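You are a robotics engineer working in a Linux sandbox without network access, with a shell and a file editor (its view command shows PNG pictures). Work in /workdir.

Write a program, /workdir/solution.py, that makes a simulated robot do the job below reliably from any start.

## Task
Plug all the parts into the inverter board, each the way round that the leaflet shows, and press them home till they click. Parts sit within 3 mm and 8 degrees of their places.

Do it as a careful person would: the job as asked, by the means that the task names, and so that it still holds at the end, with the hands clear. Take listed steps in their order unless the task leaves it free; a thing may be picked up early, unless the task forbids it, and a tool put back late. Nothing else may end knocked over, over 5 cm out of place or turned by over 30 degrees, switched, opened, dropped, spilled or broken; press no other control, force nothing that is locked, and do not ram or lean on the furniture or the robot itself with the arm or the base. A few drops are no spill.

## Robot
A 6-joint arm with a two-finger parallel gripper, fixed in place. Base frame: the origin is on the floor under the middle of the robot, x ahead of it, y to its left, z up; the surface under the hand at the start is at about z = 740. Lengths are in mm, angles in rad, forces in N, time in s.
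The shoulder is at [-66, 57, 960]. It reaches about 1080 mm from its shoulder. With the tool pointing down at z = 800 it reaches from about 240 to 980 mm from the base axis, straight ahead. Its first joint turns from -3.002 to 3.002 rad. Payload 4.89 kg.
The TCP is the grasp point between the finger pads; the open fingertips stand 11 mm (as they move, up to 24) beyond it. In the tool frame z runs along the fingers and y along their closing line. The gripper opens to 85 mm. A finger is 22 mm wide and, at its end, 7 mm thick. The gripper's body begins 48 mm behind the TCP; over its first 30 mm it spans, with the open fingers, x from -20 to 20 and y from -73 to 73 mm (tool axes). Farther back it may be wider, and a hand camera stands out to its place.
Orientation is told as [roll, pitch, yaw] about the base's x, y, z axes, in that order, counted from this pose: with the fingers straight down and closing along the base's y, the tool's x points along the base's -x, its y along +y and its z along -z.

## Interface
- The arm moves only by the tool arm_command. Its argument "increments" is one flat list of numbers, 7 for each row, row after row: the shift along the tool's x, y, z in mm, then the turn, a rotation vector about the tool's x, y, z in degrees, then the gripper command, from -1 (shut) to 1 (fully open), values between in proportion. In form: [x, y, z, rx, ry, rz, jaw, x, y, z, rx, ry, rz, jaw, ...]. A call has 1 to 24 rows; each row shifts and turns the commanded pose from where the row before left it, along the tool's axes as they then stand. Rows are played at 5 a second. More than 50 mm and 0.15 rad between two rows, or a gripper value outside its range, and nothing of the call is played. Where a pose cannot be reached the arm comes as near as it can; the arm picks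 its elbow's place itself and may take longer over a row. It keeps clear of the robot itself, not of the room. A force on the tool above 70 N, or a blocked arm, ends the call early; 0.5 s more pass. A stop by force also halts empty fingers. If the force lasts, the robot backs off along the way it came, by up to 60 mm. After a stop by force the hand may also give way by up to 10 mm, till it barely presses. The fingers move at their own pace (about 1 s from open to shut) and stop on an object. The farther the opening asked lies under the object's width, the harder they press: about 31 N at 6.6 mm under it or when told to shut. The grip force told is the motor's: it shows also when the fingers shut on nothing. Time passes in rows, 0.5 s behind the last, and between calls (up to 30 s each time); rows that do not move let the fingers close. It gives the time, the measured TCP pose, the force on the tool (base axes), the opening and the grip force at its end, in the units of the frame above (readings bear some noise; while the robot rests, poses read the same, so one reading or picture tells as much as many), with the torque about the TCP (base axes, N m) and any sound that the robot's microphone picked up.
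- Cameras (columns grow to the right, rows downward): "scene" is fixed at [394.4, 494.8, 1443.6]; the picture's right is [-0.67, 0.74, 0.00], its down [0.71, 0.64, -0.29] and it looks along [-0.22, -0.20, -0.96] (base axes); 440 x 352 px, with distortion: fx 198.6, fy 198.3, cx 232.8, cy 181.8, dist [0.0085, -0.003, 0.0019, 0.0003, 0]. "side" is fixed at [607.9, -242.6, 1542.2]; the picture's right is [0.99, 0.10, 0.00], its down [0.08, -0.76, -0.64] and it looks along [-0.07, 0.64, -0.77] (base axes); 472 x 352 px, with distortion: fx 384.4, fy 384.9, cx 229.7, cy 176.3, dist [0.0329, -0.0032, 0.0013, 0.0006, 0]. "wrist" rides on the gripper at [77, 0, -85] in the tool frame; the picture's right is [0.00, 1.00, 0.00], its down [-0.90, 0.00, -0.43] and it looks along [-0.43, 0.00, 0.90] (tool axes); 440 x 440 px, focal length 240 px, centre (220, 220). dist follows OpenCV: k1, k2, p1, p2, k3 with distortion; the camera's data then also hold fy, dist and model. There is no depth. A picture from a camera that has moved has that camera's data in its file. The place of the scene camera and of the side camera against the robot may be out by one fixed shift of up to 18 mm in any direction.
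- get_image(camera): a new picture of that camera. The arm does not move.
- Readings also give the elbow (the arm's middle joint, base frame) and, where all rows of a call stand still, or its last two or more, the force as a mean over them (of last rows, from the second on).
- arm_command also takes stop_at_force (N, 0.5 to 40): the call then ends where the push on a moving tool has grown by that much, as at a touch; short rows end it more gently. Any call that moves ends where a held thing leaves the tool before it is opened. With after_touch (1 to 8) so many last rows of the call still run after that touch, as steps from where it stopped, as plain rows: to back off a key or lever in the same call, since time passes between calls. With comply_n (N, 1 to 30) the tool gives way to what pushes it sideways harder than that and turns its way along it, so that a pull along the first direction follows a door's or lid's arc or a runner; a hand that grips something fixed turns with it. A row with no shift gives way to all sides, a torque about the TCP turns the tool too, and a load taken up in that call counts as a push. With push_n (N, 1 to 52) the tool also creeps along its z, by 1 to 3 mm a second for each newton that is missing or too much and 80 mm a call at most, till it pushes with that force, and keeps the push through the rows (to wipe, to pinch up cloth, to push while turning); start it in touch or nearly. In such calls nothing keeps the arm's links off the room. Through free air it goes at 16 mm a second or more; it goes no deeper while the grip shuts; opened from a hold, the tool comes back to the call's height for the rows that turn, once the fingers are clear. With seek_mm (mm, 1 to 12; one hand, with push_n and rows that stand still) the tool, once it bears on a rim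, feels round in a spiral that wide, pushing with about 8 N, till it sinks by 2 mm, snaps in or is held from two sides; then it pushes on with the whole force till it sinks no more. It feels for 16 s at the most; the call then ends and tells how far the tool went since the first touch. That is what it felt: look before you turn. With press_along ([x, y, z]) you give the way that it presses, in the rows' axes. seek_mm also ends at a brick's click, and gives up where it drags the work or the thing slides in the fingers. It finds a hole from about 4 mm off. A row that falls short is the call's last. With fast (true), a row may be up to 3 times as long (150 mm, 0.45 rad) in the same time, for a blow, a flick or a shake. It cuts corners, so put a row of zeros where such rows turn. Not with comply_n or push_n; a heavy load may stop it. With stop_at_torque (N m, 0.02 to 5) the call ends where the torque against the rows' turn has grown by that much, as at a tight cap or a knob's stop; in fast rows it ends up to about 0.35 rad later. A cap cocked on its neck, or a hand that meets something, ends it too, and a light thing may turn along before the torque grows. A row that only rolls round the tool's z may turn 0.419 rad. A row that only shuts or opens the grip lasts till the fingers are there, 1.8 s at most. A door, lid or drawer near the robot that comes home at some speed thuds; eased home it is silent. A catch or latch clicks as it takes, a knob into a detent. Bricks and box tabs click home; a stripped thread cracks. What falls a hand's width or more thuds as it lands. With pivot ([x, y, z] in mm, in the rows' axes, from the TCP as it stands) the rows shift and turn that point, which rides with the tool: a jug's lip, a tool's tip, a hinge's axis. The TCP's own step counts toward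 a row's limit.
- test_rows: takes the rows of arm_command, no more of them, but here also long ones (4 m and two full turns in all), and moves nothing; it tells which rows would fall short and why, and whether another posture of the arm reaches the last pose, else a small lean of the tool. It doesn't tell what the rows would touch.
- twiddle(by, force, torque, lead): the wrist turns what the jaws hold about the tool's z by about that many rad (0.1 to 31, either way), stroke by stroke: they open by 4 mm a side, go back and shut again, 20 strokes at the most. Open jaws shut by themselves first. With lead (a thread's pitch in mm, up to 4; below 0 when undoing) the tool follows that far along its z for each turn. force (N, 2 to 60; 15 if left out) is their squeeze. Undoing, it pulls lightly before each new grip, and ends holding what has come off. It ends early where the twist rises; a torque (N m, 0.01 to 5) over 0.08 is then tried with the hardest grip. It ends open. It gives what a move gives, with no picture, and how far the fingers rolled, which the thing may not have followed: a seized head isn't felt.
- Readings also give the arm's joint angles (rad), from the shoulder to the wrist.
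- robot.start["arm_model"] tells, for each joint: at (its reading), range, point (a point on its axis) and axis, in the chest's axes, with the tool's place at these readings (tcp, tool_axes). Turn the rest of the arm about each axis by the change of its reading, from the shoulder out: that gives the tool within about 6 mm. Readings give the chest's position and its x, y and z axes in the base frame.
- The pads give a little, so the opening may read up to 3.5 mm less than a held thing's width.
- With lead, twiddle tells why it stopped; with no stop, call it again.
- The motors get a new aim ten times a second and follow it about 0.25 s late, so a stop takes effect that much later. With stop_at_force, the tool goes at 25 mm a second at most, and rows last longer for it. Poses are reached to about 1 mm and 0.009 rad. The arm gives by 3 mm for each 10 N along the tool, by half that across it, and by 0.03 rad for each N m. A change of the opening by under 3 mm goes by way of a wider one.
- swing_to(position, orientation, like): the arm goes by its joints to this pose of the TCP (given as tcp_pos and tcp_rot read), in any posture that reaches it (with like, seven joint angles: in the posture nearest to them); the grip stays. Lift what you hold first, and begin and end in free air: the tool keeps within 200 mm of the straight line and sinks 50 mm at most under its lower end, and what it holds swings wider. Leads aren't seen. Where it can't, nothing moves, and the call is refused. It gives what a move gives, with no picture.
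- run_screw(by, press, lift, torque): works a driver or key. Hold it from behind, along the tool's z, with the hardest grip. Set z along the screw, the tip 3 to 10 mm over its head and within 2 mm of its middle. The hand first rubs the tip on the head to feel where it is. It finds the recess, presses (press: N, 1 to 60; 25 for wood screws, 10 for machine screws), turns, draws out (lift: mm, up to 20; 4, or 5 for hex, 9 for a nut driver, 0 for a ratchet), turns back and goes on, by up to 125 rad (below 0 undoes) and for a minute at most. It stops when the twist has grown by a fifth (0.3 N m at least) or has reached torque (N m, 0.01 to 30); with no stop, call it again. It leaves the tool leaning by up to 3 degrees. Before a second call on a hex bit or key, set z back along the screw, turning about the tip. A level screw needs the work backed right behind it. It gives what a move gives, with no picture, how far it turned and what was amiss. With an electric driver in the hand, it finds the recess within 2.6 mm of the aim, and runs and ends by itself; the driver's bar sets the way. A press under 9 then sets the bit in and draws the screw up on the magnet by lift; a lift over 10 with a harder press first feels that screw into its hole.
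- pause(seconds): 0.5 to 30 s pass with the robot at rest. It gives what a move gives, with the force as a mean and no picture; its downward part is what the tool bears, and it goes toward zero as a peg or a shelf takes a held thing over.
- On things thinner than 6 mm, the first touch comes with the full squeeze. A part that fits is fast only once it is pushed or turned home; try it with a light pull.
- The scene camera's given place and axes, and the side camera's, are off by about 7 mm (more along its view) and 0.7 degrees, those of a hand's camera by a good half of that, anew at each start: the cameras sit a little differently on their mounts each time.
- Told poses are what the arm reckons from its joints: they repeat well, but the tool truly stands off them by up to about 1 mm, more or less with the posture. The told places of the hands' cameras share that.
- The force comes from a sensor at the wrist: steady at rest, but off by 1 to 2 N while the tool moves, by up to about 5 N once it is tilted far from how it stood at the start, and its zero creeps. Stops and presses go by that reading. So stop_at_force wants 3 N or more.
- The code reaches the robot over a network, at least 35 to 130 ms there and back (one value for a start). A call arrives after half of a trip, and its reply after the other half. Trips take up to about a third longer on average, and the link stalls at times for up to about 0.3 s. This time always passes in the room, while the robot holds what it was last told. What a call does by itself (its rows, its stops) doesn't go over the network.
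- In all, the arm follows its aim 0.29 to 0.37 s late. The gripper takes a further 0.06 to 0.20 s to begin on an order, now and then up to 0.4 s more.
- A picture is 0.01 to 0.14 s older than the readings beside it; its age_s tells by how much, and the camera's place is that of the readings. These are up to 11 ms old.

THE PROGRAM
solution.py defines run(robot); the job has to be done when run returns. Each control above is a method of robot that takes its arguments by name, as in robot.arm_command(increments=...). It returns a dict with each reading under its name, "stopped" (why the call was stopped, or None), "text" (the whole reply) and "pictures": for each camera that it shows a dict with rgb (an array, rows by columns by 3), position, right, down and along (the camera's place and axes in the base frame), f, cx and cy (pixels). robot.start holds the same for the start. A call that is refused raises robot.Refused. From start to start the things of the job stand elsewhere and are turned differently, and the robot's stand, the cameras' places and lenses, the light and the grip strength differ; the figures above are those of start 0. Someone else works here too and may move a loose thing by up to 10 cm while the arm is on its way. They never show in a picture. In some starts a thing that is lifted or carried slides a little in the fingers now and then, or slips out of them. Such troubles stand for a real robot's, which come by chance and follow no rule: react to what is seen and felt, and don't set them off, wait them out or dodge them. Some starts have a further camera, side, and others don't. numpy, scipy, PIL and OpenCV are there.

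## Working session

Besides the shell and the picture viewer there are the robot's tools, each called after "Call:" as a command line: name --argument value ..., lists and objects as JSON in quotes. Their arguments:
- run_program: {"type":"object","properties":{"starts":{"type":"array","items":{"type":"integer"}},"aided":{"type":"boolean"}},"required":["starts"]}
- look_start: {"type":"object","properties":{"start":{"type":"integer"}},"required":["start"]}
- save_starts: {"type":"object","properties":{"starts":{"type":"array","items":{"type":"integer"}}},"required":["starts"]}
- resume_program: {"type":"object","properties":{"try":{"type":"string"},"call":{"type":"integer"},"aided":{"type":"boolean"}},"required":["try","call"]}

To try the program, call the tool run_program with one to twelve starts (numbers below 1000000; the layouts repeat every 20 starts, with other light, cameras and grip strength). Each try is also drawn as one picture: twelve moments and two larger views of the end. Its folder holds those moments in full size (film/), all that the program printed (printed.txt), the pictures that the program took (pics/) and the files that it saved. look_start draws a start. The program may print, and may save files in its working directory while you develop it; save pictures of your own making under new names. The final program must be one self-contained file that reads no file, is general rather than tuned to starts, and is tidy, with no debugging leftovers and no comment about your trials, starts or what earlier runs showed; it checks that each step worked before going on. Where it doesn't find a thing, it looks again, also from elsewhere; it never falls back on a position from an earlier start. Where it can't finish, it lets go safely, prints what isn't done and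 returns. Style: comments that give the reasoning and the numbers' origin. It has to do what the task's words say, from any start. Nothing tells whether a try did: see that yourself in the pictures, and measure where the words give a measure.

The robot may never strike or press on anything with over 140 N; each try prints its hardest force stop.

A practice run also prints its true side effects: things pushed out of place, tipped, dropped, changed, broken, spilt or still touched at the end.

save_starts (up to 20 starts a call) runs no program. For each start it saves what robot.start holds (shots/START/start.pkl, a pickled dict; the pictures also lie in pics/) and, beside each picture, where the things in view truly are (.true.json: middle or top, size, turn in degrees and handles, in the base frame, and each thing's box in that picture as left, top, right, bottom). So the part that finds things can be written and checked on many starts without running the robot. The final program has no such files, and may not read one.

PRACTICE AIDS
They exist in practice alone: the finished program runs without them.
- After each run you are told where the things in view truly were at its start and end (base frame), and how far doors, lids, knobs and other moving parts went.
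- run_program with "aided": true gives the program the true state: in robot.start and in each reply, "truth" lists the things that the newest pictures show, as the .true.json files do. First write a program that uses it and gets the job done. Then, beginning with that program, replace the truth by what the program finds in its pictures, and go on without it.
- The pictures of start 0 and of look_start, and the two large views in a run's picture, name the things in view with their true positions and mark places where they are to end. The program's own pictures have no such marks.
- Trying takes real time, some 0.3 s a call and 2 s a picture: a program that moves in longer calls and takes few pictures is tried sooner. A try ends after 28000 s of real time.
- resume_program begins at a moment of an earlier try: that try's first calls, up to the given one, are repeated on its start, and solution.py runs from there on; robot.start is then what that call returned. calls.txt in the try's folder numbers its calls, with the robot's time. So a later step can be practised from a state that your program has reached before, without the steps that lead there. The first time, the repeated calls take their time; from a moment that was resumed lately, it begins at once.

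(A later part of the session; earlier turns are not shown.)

Call:
run_program --starts '[55,60,61,62,63,64,65,66,67,68,69,75]'

```text
start 55: the program ran to its end; ended at 1367 s after 658 calls; force stops 0; side effects: none; picture: runs/033_start55/film.png
truly, at the start (base frame, mm): gate driver card middle [520.0, 590.0, 771.0], turned -45.0 degrees; gate driver card middle [470.0, 640.0, 771.0], turned -45.0 degrees; gate driver card middle [802.0, 307.0, 771.0], turned -45.0 degrees; gate driver card middle [852.0, 258.0, 771.0], turned -45.0 degrees; round capacitor middle [772.0, 458.0, 771.0], turned 163.0 degrees; round capacitor middle [620.0, 620.0, 771.0], turned 94.0 degrees; round capacitor middle [320.0, 695.0, 763.0], turned 44.0 degrees; ring choke middle [652.0, 196.0, 757.0], turned -179.0 degrees; current sensor middle [903.0, 125.0, 753.0], turned 97.0 degrees; control card middle [714.0, 205.0, 774.0], turned -45.0 degrees; black relay middle [895.0, 335.0, 765.0], turned 166.0 degrees; yellow fuse middle [641.0, 466.0, 752.0], turned -137.0 degrees; yellow fuse middle [591.0, 542.0, 752.0], turned 79.0 degrees; orange terminal block middle [343.0, 481.0, 763.0], turned 8.0 degrees; green terminal block middle [852.0, 368.0, 763.0], turned -23.0 degrees; inverter main board middle [580.0, 368.0, 770.0], turned -45.0 degrees
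truly, at the end (base frame, mm): gate driver card middle [636.0, 387.0, 802.0], turned -45.0 degrees; gate driver card middle [605.0, 355.0, 802.0], turned -45.0 degrees; gate driver card middle [569.0, 391.0, 802.0], turned -45.0 degrees; gate driver card middle [601.0, 422.0, 802.0], turned -45.0 degrees; round capacitor middle [521.0, 442.0, 803.0], turned -45.0 degrees; round capacitor middle [488.0, 409.0, 803.0], turned -45.0 degrees; round capacitor middle [555.0, 475.0, 803.0], turned -45.0 degrees; ring choke middle [686.0, 339.0, 805.0], turned 135.0 degrees; current sensor middle [653.0, 306.0, 798.0], turned -45.0 degrees; control card middle [559.0, 342.0, 806.0], turned -45.0 degrees; black relay middle [625.0, 271.0, 798.0], turned -45.0 degrees; yellow fuse middle [500.0, 351.0, 797.0], turned 135.0 degrees; yellow fuse middle [532.0, 320.0, 797.0], turned 135.0 degrees; orange terminal block middle [449.0, 396.0, 796.0], turned -45.0 degrees; green terminal block middle [568.0, 279.0, 795.0], turned -45.0 degrees; inverter main board middle [580.0, 368.0, 770.0], turned -45.0 degrees
capacitor: there is no clear way; looking again.
current sensor: the arm was stopped (stopped in row 8: the held thing left the tool; the commanded pose is now the measured one); looking again.
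relay: the arm was stopped (stopped in row 23: the held thing left the tool; the commanded pose is now the measured one); looking again.
All parts are plugged in.

start 60: the program ran to its end; ended at 1068 s after 537 calls; force stops 0; side effects: none; picture: runs/033_start60/film.png
truly, at the start (base frame, mm): gate driver card middle [555.0, 555.0, 771.0], turned -45.0 degrees; gate driver card middle [505.0, 604.0, 771.0], turned -45.0 degrees; gate driver card middle [838.0, 272.0, 771.0], turned -45.0 degrees; gate driver card middle [887.0, 223.0, 771.0], turned -45.0 degrees; round capacitor middle [255.0, 595.0, 763.0], turned 130.0 degrees; round capacitor middle [428.0, 436.0, 771.0], turned -130.0 degrees; round capacitor middle [614.0, 551.0, 771.0], turned -11.0 degrees; ring choke middle [927.0, 294.0, 757.0], turned 3.0 degrees; current sensor middle [744.0, 103.0, 755.0], turned -104.0 degrees; control card middle [749.0, 169.0, 774.0], turned -45.0 degrees; black relay middle [710.0, 140.0, 765.0], turned 50.0 degrees; yellow fuse middle [515.0, 269.0, 752.0], turned 102.0 degrees; yellow fuse middle [358.0, 659.0, 744.0], turned 101.0 degrees; orange terminal block middle [341.0, 454.0, 763.0], turned -135.0 degrees; green terminal block middle [786.0, 378.0, 763.0], turned -136.0 degrees; inverter main board middle [615.0, 332.0, 770.0], turned -45.0 degrees
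truly, at the end (base frame, mm): gate driver card middle [672.0, 352.0, 802.0], turned -45.0 degrees; gate driver card middle [640.0, 320.0, 802.0], turned -45.0 degrees; gate driver card middle [604.0, 355.0, 802.0], turned -45.0 degrees; gate driver card middle [636.0, 387.0, 802.0], turned -45.0 degrees; round capacitor middle [557.0, 407.0, 803.0], turned -45.0 degrees; round capacitor middle [591.0, 439.0, 804.0], turned -45.0 degrees; round capacitor middle [523.0, 373.0, 803.0], turned -45.0 degrees; ring choke middle [721.0, 304.0, 805.0], turned 135.0 degrees; current sensor middle [688.0, 271.0, 798.0], turned -45.0 degrees; control card middle [595.0, 306.0, 805.0], turned -45.0 degrees; black relay middle [661.0, 236.0, 798.0], turned -45.0 degrees; yellow fuse middle [536.0, 316.0, 797.0], turned 135.0 degrees; yellow fuse middle [568.0, 284.0, 797.0], turned 135.0 degrees; orange terminal block middle [485.0, 361.0, 795.0], turned -45.0 degrees; green terminal block middle [604.0, 243.0, 796.0], turned -45.0 degrees; inverter main board middle [615.0, 332.0, 770.0], turned -45.0 degrees
All parts are plugged in.

start 61: the program ran to its end; ended at 1058 s after 533 calls; force stops 0; side effects: none; picture: runs/033_start61/film.png
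truly, at the start (base frame, mm): gate driver card middle [626.0, 555.0, 771.0], turned -45.0 degrees; gate driver card middle [576.0, 605.0, 771.0], turned -45.0 degrees; gate driver card middle [908.0, 272.0, 771.0], turned -45.0 degrees; gate driver card middle [958.0, 223.0, 771.0], turned -45.0 degrees; round capacitor middle [852.0, 432.0, 771.0], turned 72.0 degrees; round capacitor middle [603.0, 651.0, 771.0], turned 0.0 degrees; round capacitor middle [398.0, 655.0, 763.0], turned 165.0 degrees; ring choke middle [1047.0, 248.0, 757.0], turned 18.0 degrees; current sensor middle [793.0, 441.0, 755.0], turned 24.0 degrees; control card middle [820.0, 170.0, 774.0], turned -45.0 degrees; black relay middle [745.0, 121.0, 765.0], turned 89.0 degrees; yellow fuse middle [369.0, 561.0, 752.0], turned 164.0 degrees; yellow fuse middle [695.0, 553.0, 752.0], turned 92.0 degrees; orange terminal block middle [512.0, 400.0, 763.0], turned -90.0 degrees; green terminal block middle [990.0, 304.0, 763.0], turned -142.0 degrees
truly, at the end (base frame, mm): gate driver card middle [743.0, 352.0, 802.0], turned -45.0 degrees; gate driver card middle [711.0, 320.0, 802.0], turned -45.0 degrees; gate driver card middle [675.0, 356.0, 802.0], turned -45.0 degrees; gate driver card middle [707.0, 388.0, 802.0], turned -45.0 degrees; round capacitor middle [594.0, 373.0, 803.0], turned -45.0 degrees; round capacitor middle [661.0, 440.0, 803.0], turned -45.0 degrees; round capacitor middle [628.0, 407.0, 803.0], turned -45.0 degrees; ring choke middle [792.0, 304.0, 805.0], turned 135.0 degrees; current sensor middle [759.0, 271.0, 798.0], turned -45.0 degrees; control card middle [666.0, 307.0, 805.0], turned -45.0 degrees; black relay middle [732.0, 236.0, 798.0], turned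 -45.0 degrees; yellow fuse middle [638.0, 284.0, 797.0], turned 135.0 degrees; yellow fuse middle [606.0, 316.0, 797.0], turned 135.0 degrees; orange terminal block middle [556.0, 361.0, 795.0], turned -45.0 degrees; green terminal block middle [675.0, 244.0, 796.0], turned -45.0 degrees; inverter main board middle [686.0, 333.0, 770.0], turned -45.0 degrees
All parts are plugged in.

start 62: the program ran to its end; ended at 944 s after 484 calls; force stops 0; side effects: none; picture: runs/033_start62/film.png
truly, at the start (base frame, mm): gate driver card middle [520.0, 590.0, 771.0], turned -45.0 degrees; gate driver card middle [470.0, 640.0, 771.0], turned -45.0 degrees; gate driver card middle [802.0, 307.0, 771.0], turned -45.0 degrees; gate driver card middle [852.0, 258.0, 771.0], turned -45.0 degrees; round capacitor middle [612.0, 633.0, 771.0], turned 120.0 degrees; round capacitor middle [301.0, 495.0, 771.0], turned 53.0 degrees; round capacitor middle [367.0, 470.0, 771.0], turned 79.0 degrees; ring choke middle [669.0, 153.0, 757.0], turned 61.0 degrees; current sensor middle [888.0, 123.0, 755.0], turned 157.0 degrees; control card middle [714.0, 205.0, 774.0], turned -45.0 degrees; black relay middle [783.0, 463.0, 765.0], turned -15.0 degrees; yellow fuse middle [519.0, 645.0, 752.0], turned -44.0 degrees; yellow fuse middle [196.0, 530.0, 744.0], turned 167.0 degrees; orange terminal block middle [396.0, 437.0, 763.0], turned 40.0 degrees; green terminal block middle [816.0, 400.0, 763.0], turned 13.0 degrees
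truly, at the end (base frame, mm): gate driver card middle [636.0, 387.0, 802.0], turned -45.0 degrees; gate driver card middle [605.0, 355.0, 802.0], turned -45.0 degrees; gate driver card middle [569.0, 390.0, 802.0], turned -45.0 degrees; gate driver card middle [601.0, 423.0, 802.0], turned -45.0 degrees; round capacitor middle [555.0, 475.0, 803.0], turned -45.0 degrees; round capacitor middle [521.0, 442.0, 803.0], turned -45.0 degrees; round capacitor middle [488.0, 409.0, 803.0], turned -45.0 degrees; ring choke middle [686.0, 339.0, 805.0], turned 135.0 degrees; current sensor middle [653.0, 306.0, 798.0], turned -45.0 degrees; control card middle [560.0, 342.0, 805.0], turned -45.0 degrees; black relay middle [626.0, 271.0, 798.0], turned -45.0 degrees; yellow fuse middle [500.0, 352.0, 797.0], turned 135.0 degrees; yellow fuse middle [532.0, 320.0, 797.0], turned 135.0 degrees; orange terminal block middle [449.0, 396.0, 796.0], turned -45.0 degrees; green terminal block middle [569.0, 279.0, 795.0], turned -45.0 degrees; inverter main board middle [580.0, 368.0, 770.0], turned -45.0 degrees
All parts are plugged in.

start 63: the program ran to its end; ended at 1074 s after 525 calls; force stops 0; side effects: none; picture: runs/033_start63/film.png
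truly, at the start (base frame, mm): gate driver card middle [685.0, -50.0, 771.0], turned -90.0 degrees; gate driver card middle [685.0, 20.0, 771.0], turned -90.0 degrees; gate driver card middle [685.0, -450.0, 771.0], turned -90.0 degrees; gate driver card middle [685.0, -520.0, 771.0], turned -90.0 degrees; round capacitor middle [492.0, -25.0, 771.0], turned -171.0 degrees; round capacitor middle [706.0, -128.0, 771.0], turned -47.0 degrees; round capacitor middle [780.0, 8.0, 771.0], turned 144.0 degrees; ring choke middle [491.0, -602.0, 757.0], turned 31.0 degrees; current sensor middle [722.0, -268.0, 755.0], turned 13.0 degrees; control card middle [550.0, -460.0, 774.0], turned -90.0 degrees; black relay middle [747.0, -416.0, 765.0], turned 155.0 degrees; yellow fuse middle [728.0, -177.0, 752.0], turned 131.0 degrees; yellow fuse middle [627.0, 159.0, 747.0], turned -62.0 degrees; orange terminal block middle [429.0, -82.0, 750.0], turned -115.0 degrees; green terminal block middle [704.0, -681.0, 755.0], turned 124.0 degrees
truly, at the end (base frame, mm): gate driver card middle [623.0, -277.0, 802.0], turned -90.0 degrees; gate driver card middle [578.0, -276.0, 802.0], turned -90.0 degrees; gate driver card middle [578.0, -227.0, 802.0], turned -90.0 degrees; gate driver card middle [623.0, -226.0, 802.0], turned -90.0 degrees; round capacitor middle [628.0, -156.0, 803.0], turned -90.0 degrees; round capacitor middle [534.0, -155.0, 804.0], turned -90.0 degrees; round capacitor middle [581.0, -156.0, 803.0], turned -90.0 degrees; ring choke middle [625.0, -345.0, 805.0], turned -90.0 degrees; current sensor middle [578.0, -345.0, 798.0], turned -90.0 degrees; control card middle [537.0, -254.0, 805.0], turned -90.0 degrees; black relay middle [534.0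, -351.0, 798.0], turned -90.0 degrees; yellow fuse middle [502.0, -250.0, 797.0], turned 90.0 degrees; yellow fuse middle [502.0, -205.0, 797.0], turned 90.0 degrees; orange terminal block middle [497.0, -138.0, 796.0], turned -90.0 degrees; green terminal block middle [499.0, -305.0, 796.0], turned -90.0 degrees; inverter main board middle [570.0, -250.0, 770.0], turned -90.0 degrees
All parts are plugged in.

start 64: the program ran to its end; ended at 1074 s after 525 calls; force stops 0; side effects: none; picture: runs/033_start64/film.png
truly, at the start (base frame, mm): gate driver card middle [685.0, 0.0, 771.0], turned -90.0 degrees; gate driver card middle [685.0, 70.0, 771.0], turned -90.0 degrees; gate driver card middle [685.0, -400.0, 771.0], turned -90.0 degrees; gate driver card middle [685.0, -470.0, 771.0], turned -90.0 degrees; round capacitor middle [771.0, -195.0, 771.0], turned -75.0 degrees; round capacitor middle [404.0, 177.0, 763.0], turned 99.0 degrees; round capacitor middle [422.0, 29.0, 755.0], turned -88.0 degrees; ring choke middle [550.0, -556.0, 757.0], turned -117.0 degrees; current sensor middle [469.0, -495.0, 755.0], turned 158.0 degrees; control card middle [549.0, -410.0, 774.0], turned -90.0 degrees; black relay middle [743.0, -272.0, 765.0], turned 36.0 degrees; yellow fuse middle [491.0, -19.0, 752.0], turned -126.0 degrees; yellow fuse middle [777.0, 49.0, 752.0], turned 55.0 degrees; orange terminal block middle [726.0, 93.0, 763.0], turned 84.0 degrees; green terminal block middle [624.0, -359.0, 763.0], turned -1.0 degrees; inverter main board middle [570.0, -200.0, 770.0], turned -90.0 degrees
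truly, at the end (base frame, mm): gate driver card middle [623.0, -227.0, 802.0], turned -90.0 degrees; gate driver card middle [578.0, -227.0, 802.0], turned -90.0 degrees; gate driver card middle [578.0, -176.0, 802.0], turned -90.0 degrees; gate driver card middle [623.0, -177.0, 802.0], turned -90.0 degrees; round capacitor middle [534.0, -107.0, 803.0], turned -90.0 degrees; round capacitor middle [581.0, -107.0, 803.0], turned -90.0 degrees; round capacitor middle [628.0, -107.0, 803.0], turned -90.0 degrees; ring choke middle [625.0, -296.0, 805.0], turned -90.0 degrees; current sensor middle [578.0, -295.0, 798.0], turned -90.0 degrees; control card middle [537.0, -205.0, 805.0], turned -90.0 degrees; black relay middle [534.0, -301.0, 798.0], turned -90.0 degrees; yellow fuse middle [502.0, -201.0, 797.0], turned 90.0 degrees; yellow fuse middle [502.0, -156.0, 798.0], turned 90.0 degrees; orange terminal block middle [498.0, -89.0, 795.0], turned -90.0 degrees; green terminal block middle [499.0, -255.0, 795.0], turned -90.0 degrees; inverter main board middle [570.0, -200.0, 770.0], turned -90.0 degrees
All parts are plugged in.

start 65: the program ran to its end; ended at 1057 s after 538 calls; force stops 0; side effects: none; picture: runs/033_start65/film.png
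truly, at the start (base frame, mm): gate driver card middle [100.0, 685.0, 771.0], turned 0.0 degrees; gate driver card middle [30.0, 685.0, 771.0], turned 0.0 degrees; gate driver card middle [500.0, 685.0, 771.0], turned 0.0 degrees; gate driver card middle [570.0, 685.0, 771.0], turned 0.0 degrees; round capacitor middle [188.0, 768.0, 771.0], turned -52.0 degrees; round capacitor middle [106.0, 460.0, 771.0], turned 107.0 degrees; round capacitor middle [35.0, 726.0, 771.0], turned -80.0 degrees; ring choke middle [721.0, 679.0, 749.0], turned -137.0 degrees; current sensor middle [594.0, 475.0, 755.0], turned 5.0 degrees; control card middle [510.0, 550.0, 774.0], turned 0.0 degrees; black relay middle [438.0, 763.0, 765.0], turned -145.0 degrees; yellow fuse middle [25.0, 512.0, 752.0], turned -16.0 degrees; yellow fuse middle [60.0, 528.0, 752.0], turned 101.0 degrees; orange terminal block middle [-3.0, 425.0, 750.0], turned 135.0 degrees; green terminal block middle [552.0, 772.0, 763.0], turned -54.0 degrees; inverter main board middle [300.0, 570.0, 770.0], turned 0.0 degrees
truly, at the end (base frame, mm): gate driver card middle [327.0, 623.0, 802.0], turned 0.0 degrees; gate driver card middle [327.0, 578.0, 802.0], turned 0.0 degrees; gate driver card middle [276.0, 579.0, 802.0], turned 0.0 degrees; gate driver card middle [277.0, 624.0, 802.0], turned 0.0 degrees; round capacitor middle [205.0, 534.0, 804.0], turned 0.0 degrees; round capacitor middle [206.0, 628.0, 803.0], turned 0.0 degrees; round capacitor middle [206.0, 581.0, 803.0], turned 0.0 degrees; ring choke middle [395.0, 625.0, 805.0], turned 0.0 degrees; current sensor middle [395.0, 578.0, 799.0], turned 0.0 degrees; control card middle [304.0, 537.0, 805.0], turned 0.0 degrees; black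 relay middle [401.0, 534.0, 798.0], turned 0.0 degrees; yellow fuse middle [255.0, 502.0, 797.0], turned 180.0 degrees; yellow fuse middle [300.0, 502.0, 797.0], turned 180.0 degrees; orange terminal block middle [188.0, 497.0, 796.0], turned 0.0 degrees; green terminal block middle [355.0, 499.0, 795.0], turned 0.0 degrees; inverter main board middle [300.0, 570.0, 770.0], turned 0.0 degrees
All parts are plugged in.

start 66: the program ran to its end; ended at 993 s after 507 calls; force stops 0; side effects: none; picture: runs/033_start66/film.png
truly, at the start (base frame, mm): gate driver card middle [555.0, 484.0, 771.0], turned -45.0 degrees; gate driver card middle [505.0, 534.0, 771.0], turned -45.0 degrees; gate driver card middle [838.0, 201.0, 771.0], turned -45.0 degrees; gate driver card middle [887.0, 152.0, 771.0], turned -45.0 degrees; round capacitor middle [285.0, 393.0, 755.0], turned -47.0 degrees; round capacitor middle [587.0, 529.0, 771.0], turned -161.0 degrees; round capacitor middle [367.0, 397.0, 771.0], turned 40.0 degrees; ring choke middle [935.0, -4.0, 753.0], turned -158.0 degrees; current sensor middle [662.0, 55.0, 755.0], turned 58.0 degrees; control card middle [749.0, 99.0, 774.0], turned -45.0 degrees; black relay middle [803.0, 321.0, 765.0], turned -63.0 degrees; yellow fuse middle [740.0, 414.0, 752.0], turned 92.0 degrees; yellow fuse middle [651.0, 459.0, 752.0], turned -12.0 degrees; orange terminal block middle [440.0, 332.0, 763.0], turned 131.0 degrees; green terminal block middle [760.0, 351.0, 763.0], turned -123.0 degrees; inverter main board middle [615.0, 262.0, 770.0], turned -45.0 degrees
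truly, at the end (base frame, mm): gate driver card middle [672.0, 281.0, 802.0], turned -45.0 degrees; gate driver card middle [640.0, 249.0, 802.0], turned -45.0 degrees; gate driver card middle [605.0, 284.0, 802.0], turned -45.0 degrees; gate driver card middle [637.0, 316.0, 802.0], turned -45.0 degrees; round capacitor middle [524.0, 303.0, 803.0], turned -45.0 degrees; round capacitor middle [590.0, 369.0, 803.0], turned -45.0 degrees; round capacitor middle [557.0, 336.0, 803.0], turned -45.0 degrees; ring choke middle [721.0, 234.0, 805.0], turned -45.0 degrees; current sensor middle [688.0, 200.0, 798.0], turned -45.0 degrees; control card middle [595.0, 236.0, 805.0], turned -45.0 degrees; black relay middle [661.0, 165.0, 798.0], turned -45.0 degrees; yellow fuse middle [536.0, 245.0, 797.0], turned 135.0 degrees; yellow fuse middle [568.0, 213.0, 797.0], turned 135.0 degrees; orange terminal block middle [486.0, 290.0, 795.0], turned -45.0 degrees; green terminal block middle [604.0, 172.0, 796.0], turned -45.0 degrees; inverter main board middle [615.0, 262.0, 770.0], turned -45.0 degrees
All parts are plugged in.

start 67: the program ran to its end; ended at 1071 s after 537 calls; force stops 0; side effects: none; picture: runs/033_start67/film.png
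truly, at the start (base frame, mm): gate driver card middle [50.0, 685.0, 771.0], turned 0.0 degrees; gate driver card middle [-20.0, 685.0, 771.0], turned 0.0 degrees; gate driver card middle [450.0, 685.0, 771.0], turned 0.0 degrees; gate driver card middle [520.0, 685.0, 771.0], turned 0.0 degrees; round capacitor middle [66.0, 763.0, 771.0], turned 149.0 degrees; round capacitor middle [-54.0, 775.0, 771.0], turned 52.0 degrees; round capacitor middle [127.0, 428.0, 755.0], turned -2.0 degrees; ring choke middle [543.0, 518.0, 757.0], turned 156.0 degrees; current sensor middle [533.0, 774.0, 755.0], turned 135.0 degrees; control card middle [460.0, 550.0, 774.0], turned 0.0 degrees; black relay middle [372.0, 421.0, 754.0], turned -71.0 degrees; yellow fuse middle [-96.0, 460.0, 752.0], turned -91.0 degrees; yellow fuse middle [198.0, 746.0, 752.0], turned 130.0 degrees; orange terminal block middle [177.0, 707.0, 763.0], turned 54.0 degrees; green terminal block middle [387.0, 678.0, 763.0], turned 176.0 degrees; inverter main board middle [250.0, 570.0, 770.0], turned 0.0 degrees
truly, at the end (base frame, mm): gate driver card middle [277.0, 624.0, 802.0], turned 0.0 degrees; gate driver card middle [277.0, 579.0, 802.0], turned 0.0 degrees; gate driver card middle [226.0, 579.0, 802.0], turned 0.0 degrees; gate driver card middle [227.0, 624.0, 802.0], turned 0.0 degrees; round capacitor middle [156.0, 581.0, 803.0], turned 0.0 degrees; round capacitor middle [156.0, 628.0, 803.0], turned 0.0 degrees; round capacitor middle [156.0, 534.0, 803.0], turned 0.0 degrees; ring choke middle [345.0, 625.0, 805.0], turned 180.0 degrees; current sensor middle [345.0, 578.0, 799.0], turned 0.0 degrees; control card middle [255.0, 538.0, 805.0], turned 0.0 degrees; black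 relay middle [350.0, 534.0, 798.0], turned 0.0 degrees; yellow fuse middle [250.0, 502.0, 798.0], turned 180.0 degrees; yellow fuse middle [205.0, 502.0, 797.0], turned 0.0 degrees; orange terminal block middle [138.0, 498.0, 796.0], turned 0.0 degrees; green terminal block middle [305.0, 499.0, 796.0], turned 0.0 degrees; inverter kit board middle [250.0, 630.0, 750.0], turned 0.0 degrees
All parts are plugged in.

start 68: the program ran to its end; ended at 1162 s after 555 calls; force stops 0; side effects: none; picture: runs/033_start68/film.png
truly, at the start (base frame, mm): gate driver card middle [590.0, 590.0, 771.0], turned -45.0 degrees; gate driver card middle [541.0, 640.0, 771.0], turned -45.0 degrees; gate driver card middle [873.0, 308.0, 771.0], turned -45.0 degrees; gate driver card middle [923.0, 258.0, 771.0], turned -45.0 degrees; round capacitor middle [621.0, 652.0, 771.0], turned 24.0 degrees; round capacitor middle [452.0, 431.0, 771.0], turned -36.0 degrees; round capacitor middle [418.0, 472.0, 771.0], turned -146.0 degrees; ring choke middle [772.0, 146.0, 757.0], turned 20.0 degrees; current sensor middle [798.0, 93.0, 755.0], turned -69.0 degrees; control card middle [785.0, 205.0, 774.0], turned -45.0 degrees; black relay middle [889.0, 390.0, 765.0], turned 22.0 degrees; yellow fuse middle [418.0, 706.0, 747.0], turned -161.0 degrees; yellow fuse middle [369.0, 496.0, 752.0], turned 1.0 degrees; orange terminal block middle [321.0, 604.0, 755.0], turned 177.0 degrees; green terminal block middle [958.0, 295.0, 763.0], turned 47.0 degrees; inverter main board middle [650.0, 368.0, 770.0], turned -45.0 degrees
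truly, at the end (base frame, mm): gate driver card middle [707.0, 387.0, 802.0], turned -45.0 degrees; gate driver card middle [675.0, 356.0, 802.0], turned -45.0 degrees; gate driver card middle [640.0, 391.0, 802.0], turned -45.0 degrees; gate driver card middle [672.0, 422.0, 802.0], turned -45.0 degrees; round capacitor middle [625.0, 475.0, 804.0], turned -45.0 degrees; round capacitor middle [559.0, 409.0, 804.0], turned -45.0 degrees; round capacitor middle [592.0, 442.0, 804.0], turned -45.0 degrees; ring choke middle [756.0, 340.0, 805.0], turned 135.0 degrees; current sensor middle [724.0, 306.0, 798.0], turned -45.0 degrees; control card middle [631.0, 342.0, 805.0], turned -45.0 degrees; black relay middle [696.0, 272.0, 798.0], turned -45.0 degrees; yellow fuse middle [602.0, 320.0, 797.0], turned 135.0 degrees; yellow fuse middle [571.0, 352.0, 797.0], turned 135.0 degrees; orange terminal block middle [520.0, 396.0, 795.0], turned -45.0 degrees; green terminal block middle [639.0, 279.0, 796.0], turned -45.0 degrees; inverter main board middle [651.0, 368.0, 770.0], turned -45.0 degrees
orange terminal block: the orange terminal block has moved; looking again.
orange terminal block: the orange terminal block is not where it was; looking again.
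All parts are plugged in.

start 69: the program ran to its end; ended at 1102 s after 531 calls; force stops 0; side effects: none; picture: runs/033_start69/film.png
truly, at the start (base frame, mm): gate driver card middle [685.0, 50.0, 771.0], turned -90.0 degrees; gate driver card middle [685.0, 120.0, 771.0], turned -90.0 degrees; gate driver card middle [685.0, -350.0, 771.0], turned -90.0 degrees; gate driver card middle [685.0, -420.0, 771.0], turned -90.0 degrees; round capacitor middle [705.0, -17.0, 771.0], turned 58.0 degrees; round capacitor middle [741.0, -120.0, 771.0], turned -178.0 degrees; round capacitor middle [664.0, 261.0, 763.0], turned -10.0 degrees; ring choke middle [783.0, -232.0, 757.0], turned 9.0 degrees; current sensor middle [506.0, -452.0, 755.0], turned 54.0 degrees; control card middle [550.0, -360.0, 774.0], turned -90.0 degrees; black relay middle [549.0, -532.0, 765.0], turned -16.0 degrees; yellow fuse middle [477.0, 242.0, 751.0], turned 134.0 degrees; yellow fuse middle [506.0, 151.0, 752.0], turned -96.0 degrees; orange terminal block middle [543.0, 254.0, 755.0], turned -42.0 degrees; green terminal block middle [499.0, -526.0, 763.0], turned 38.0 degrees; inverter main board middle [570.0, -150.0, 770.0], turned -90.0 degrees
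truly, at the end (base frame, mm): gate driver card middle [624.0, -177.0, 802.0], turned -90.0 degrees; gate driver card middle [579.0, -177.0, 802.0], turned -90.0 degrees; gate driver card middle [579.0, -127.0, 802.0], turned -90.0 degrees; gate driver card middle [624.0, -127.0, 802.0], turned -90.0 degrees; round capacitor middle [628.0, -57.0, 803.0], turned -90.0 degrees; round capacitor middle [534.0, -57.0, 803.0], turned -90.0 degrees; round capacitor middle [581.0, -57.0, 803.0], turned -90.0 degrees; ring choke middle [625.0, -246.0, 806.0], turned -90.0 degrees; current sensor middle [578.0, -246.0, 798.0], turned -90.0 degrees; control card middle [537.0, -155.0, 805.0], turned -90.0 degrees; black relay middle [534.0, -251.0, 799.0], turned -90.0 degrees; yellow fuse middle [502.0, -151.0, 798.0], turned 90.0 degrees; yellow fuse middle [502.0, -106.0, 797.0], turned -90.0 degrees; orange terminal block middle [498.0, -39.0, 796.0], turned -90.0 degrees; green terminal block middle [499.0, -206.0, 796.0], turned -90.0 degrees; inverter kit board middle [630.0, -150.0, 750.0], turned -90.0 degrees
ring choke: the arm was stopped (stopped in row 12: the held thing left the tool; the commanded pose is now the measured one); looking again.
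All parts are plugged in.

start 75: the program ran to its end; ended at 1054 s after 530 calls; force stops 0; side effects: none; picture: runs/033_start75/film.png
truly, at the start (base frame, mm): gate driver card middle [520.0, 590.0, 771.0], turned -45.0 degrees; gate driver card middle [470.0, 640.0, 771.0], turned -45.0 degrees; gate driver card middle [802.0, 307.0, 771.0], turned -45.0 degrees; gate driver card middle [852.0, 258.0, 771.0], turned -45.0 degrees; round capacitor middle [772.0, 458.0, 771.0], turned 163.0 degrees; round capacitor middle [620.0, 620.0, 771.0], turned 94.0 degrees; round capacitor middle [320.0, 695.0, 763.0], turned 44.0 degrees; ring choke middle [652.0, 196.0, 757.0], turned -179.0 degrees; current sensor middle [903.0, 125.0, 753.0], turned 97.0 degrees; control card middle [714.0, 205.0, 774.0], turned -45.0 degrees; black relay middle [895.0, 335.0, 765.0], turned 166.0 degrees; yellow fuse middle [641.0, 466.0, 752.0], turned -137.0 degrees; yellow fuse middle [591.0, 542.0, 752.0], turned 79.0 degrees; orange terminal block middle [343.0, 481.0, 763.0], turned 8.0 degrees; green terminal block middle [852.0, 368.0, 763.0], turned -23.0 degrees; inverter main board middle [580.0, 368.0, 770.0], turned -45.0 degrees
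truly, at the end (base frame, mm): gate driver card middle [636.0, 387.0, 802.0], turned -45.0 degrees; gate driver card middle [605.0, 355.0, 802.0], turned -45.0 degrees; gate driver card middle [569.0, 390.0, 802.0], turned -45.0 degrees; gate driver card middle [601.0, 422.0, 802.0], turned -45.0 degrees; round capacitor middle [488.0, 409.0, 803.0], turned -45.0 degrees; round capacitor middle [554.0, 475.0, 803.0], turned -45.0 degrees; round capacitor middle [521.0, 442.0, 803.0], turned -45.0 degrees; ring choke middle [686.0, 339.0, 805.0], turned 135.0 degrees; current sensor middle [653.0, 306.0, 799.0], turned -45.0 degrees; control card middle [560.0, 342.0, 805.0], turned -45.0 degrees; black relay middle [626.0, 271.0, 798.0], turned -45.0 degrees; yellow fuse middle [500.0, 352.0, 797.0], turned 135.0 degrees; yellow fuse middle [532.0, 320.0, 797.0], turned 135.0 degrees; orange terminal block middle [449.0, 396.0, 796.0], turned -45.0 degrees; green terminal block middle [569.0, 278.0, 796.0], turned -45.0 degrees; inverter main board middle [580.0, 368.0, 770.0], turned -45.0 degrees
All parts are plugged in.
```

```bash
cd /workdir && cp solution.py solution_v5_12of12.py && rm -rf src_v5 && cp -r src src_v5 && grep -n -i "start [0-9]\|trial\|earlier run\|debug\|TODO\|truth\|aided\|practice\|pickle\|open(\|imwrite\|\.save" solution.py; grep -n "print(" solution.py; awk 'length>110' solution.py | wc -l; sed -n '1,1400p' solution.py | grep -n "#" | grep -v "=====" | grep -i "seen\|showed\|found\|tried\|run\b\|runs\|test" | cut -c1-140
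```

```text
2446:                print(f"While clearing up: {trouble}.")
2556:            print(f"{kind.name}: {trouble}; looking again.")
2601:            print(f"Giving up: {trouble}.")
2603:        print("Not plugged in: " + ", ".join(undone) if undone else "All parts are plugged in.")
0
361:# and the arm off the robot's body, as far as test_rows tells.
859:                # The faintest mark, a blurred wire hole, is 0.8 off in these logarithms; grain 0.1.
882:    # A crease beside a face seen almost edge-on merges with that face's other edge.
885:    # A rounded edge is seen where the line of sight grazes it; a rounded crease at its middle.
```

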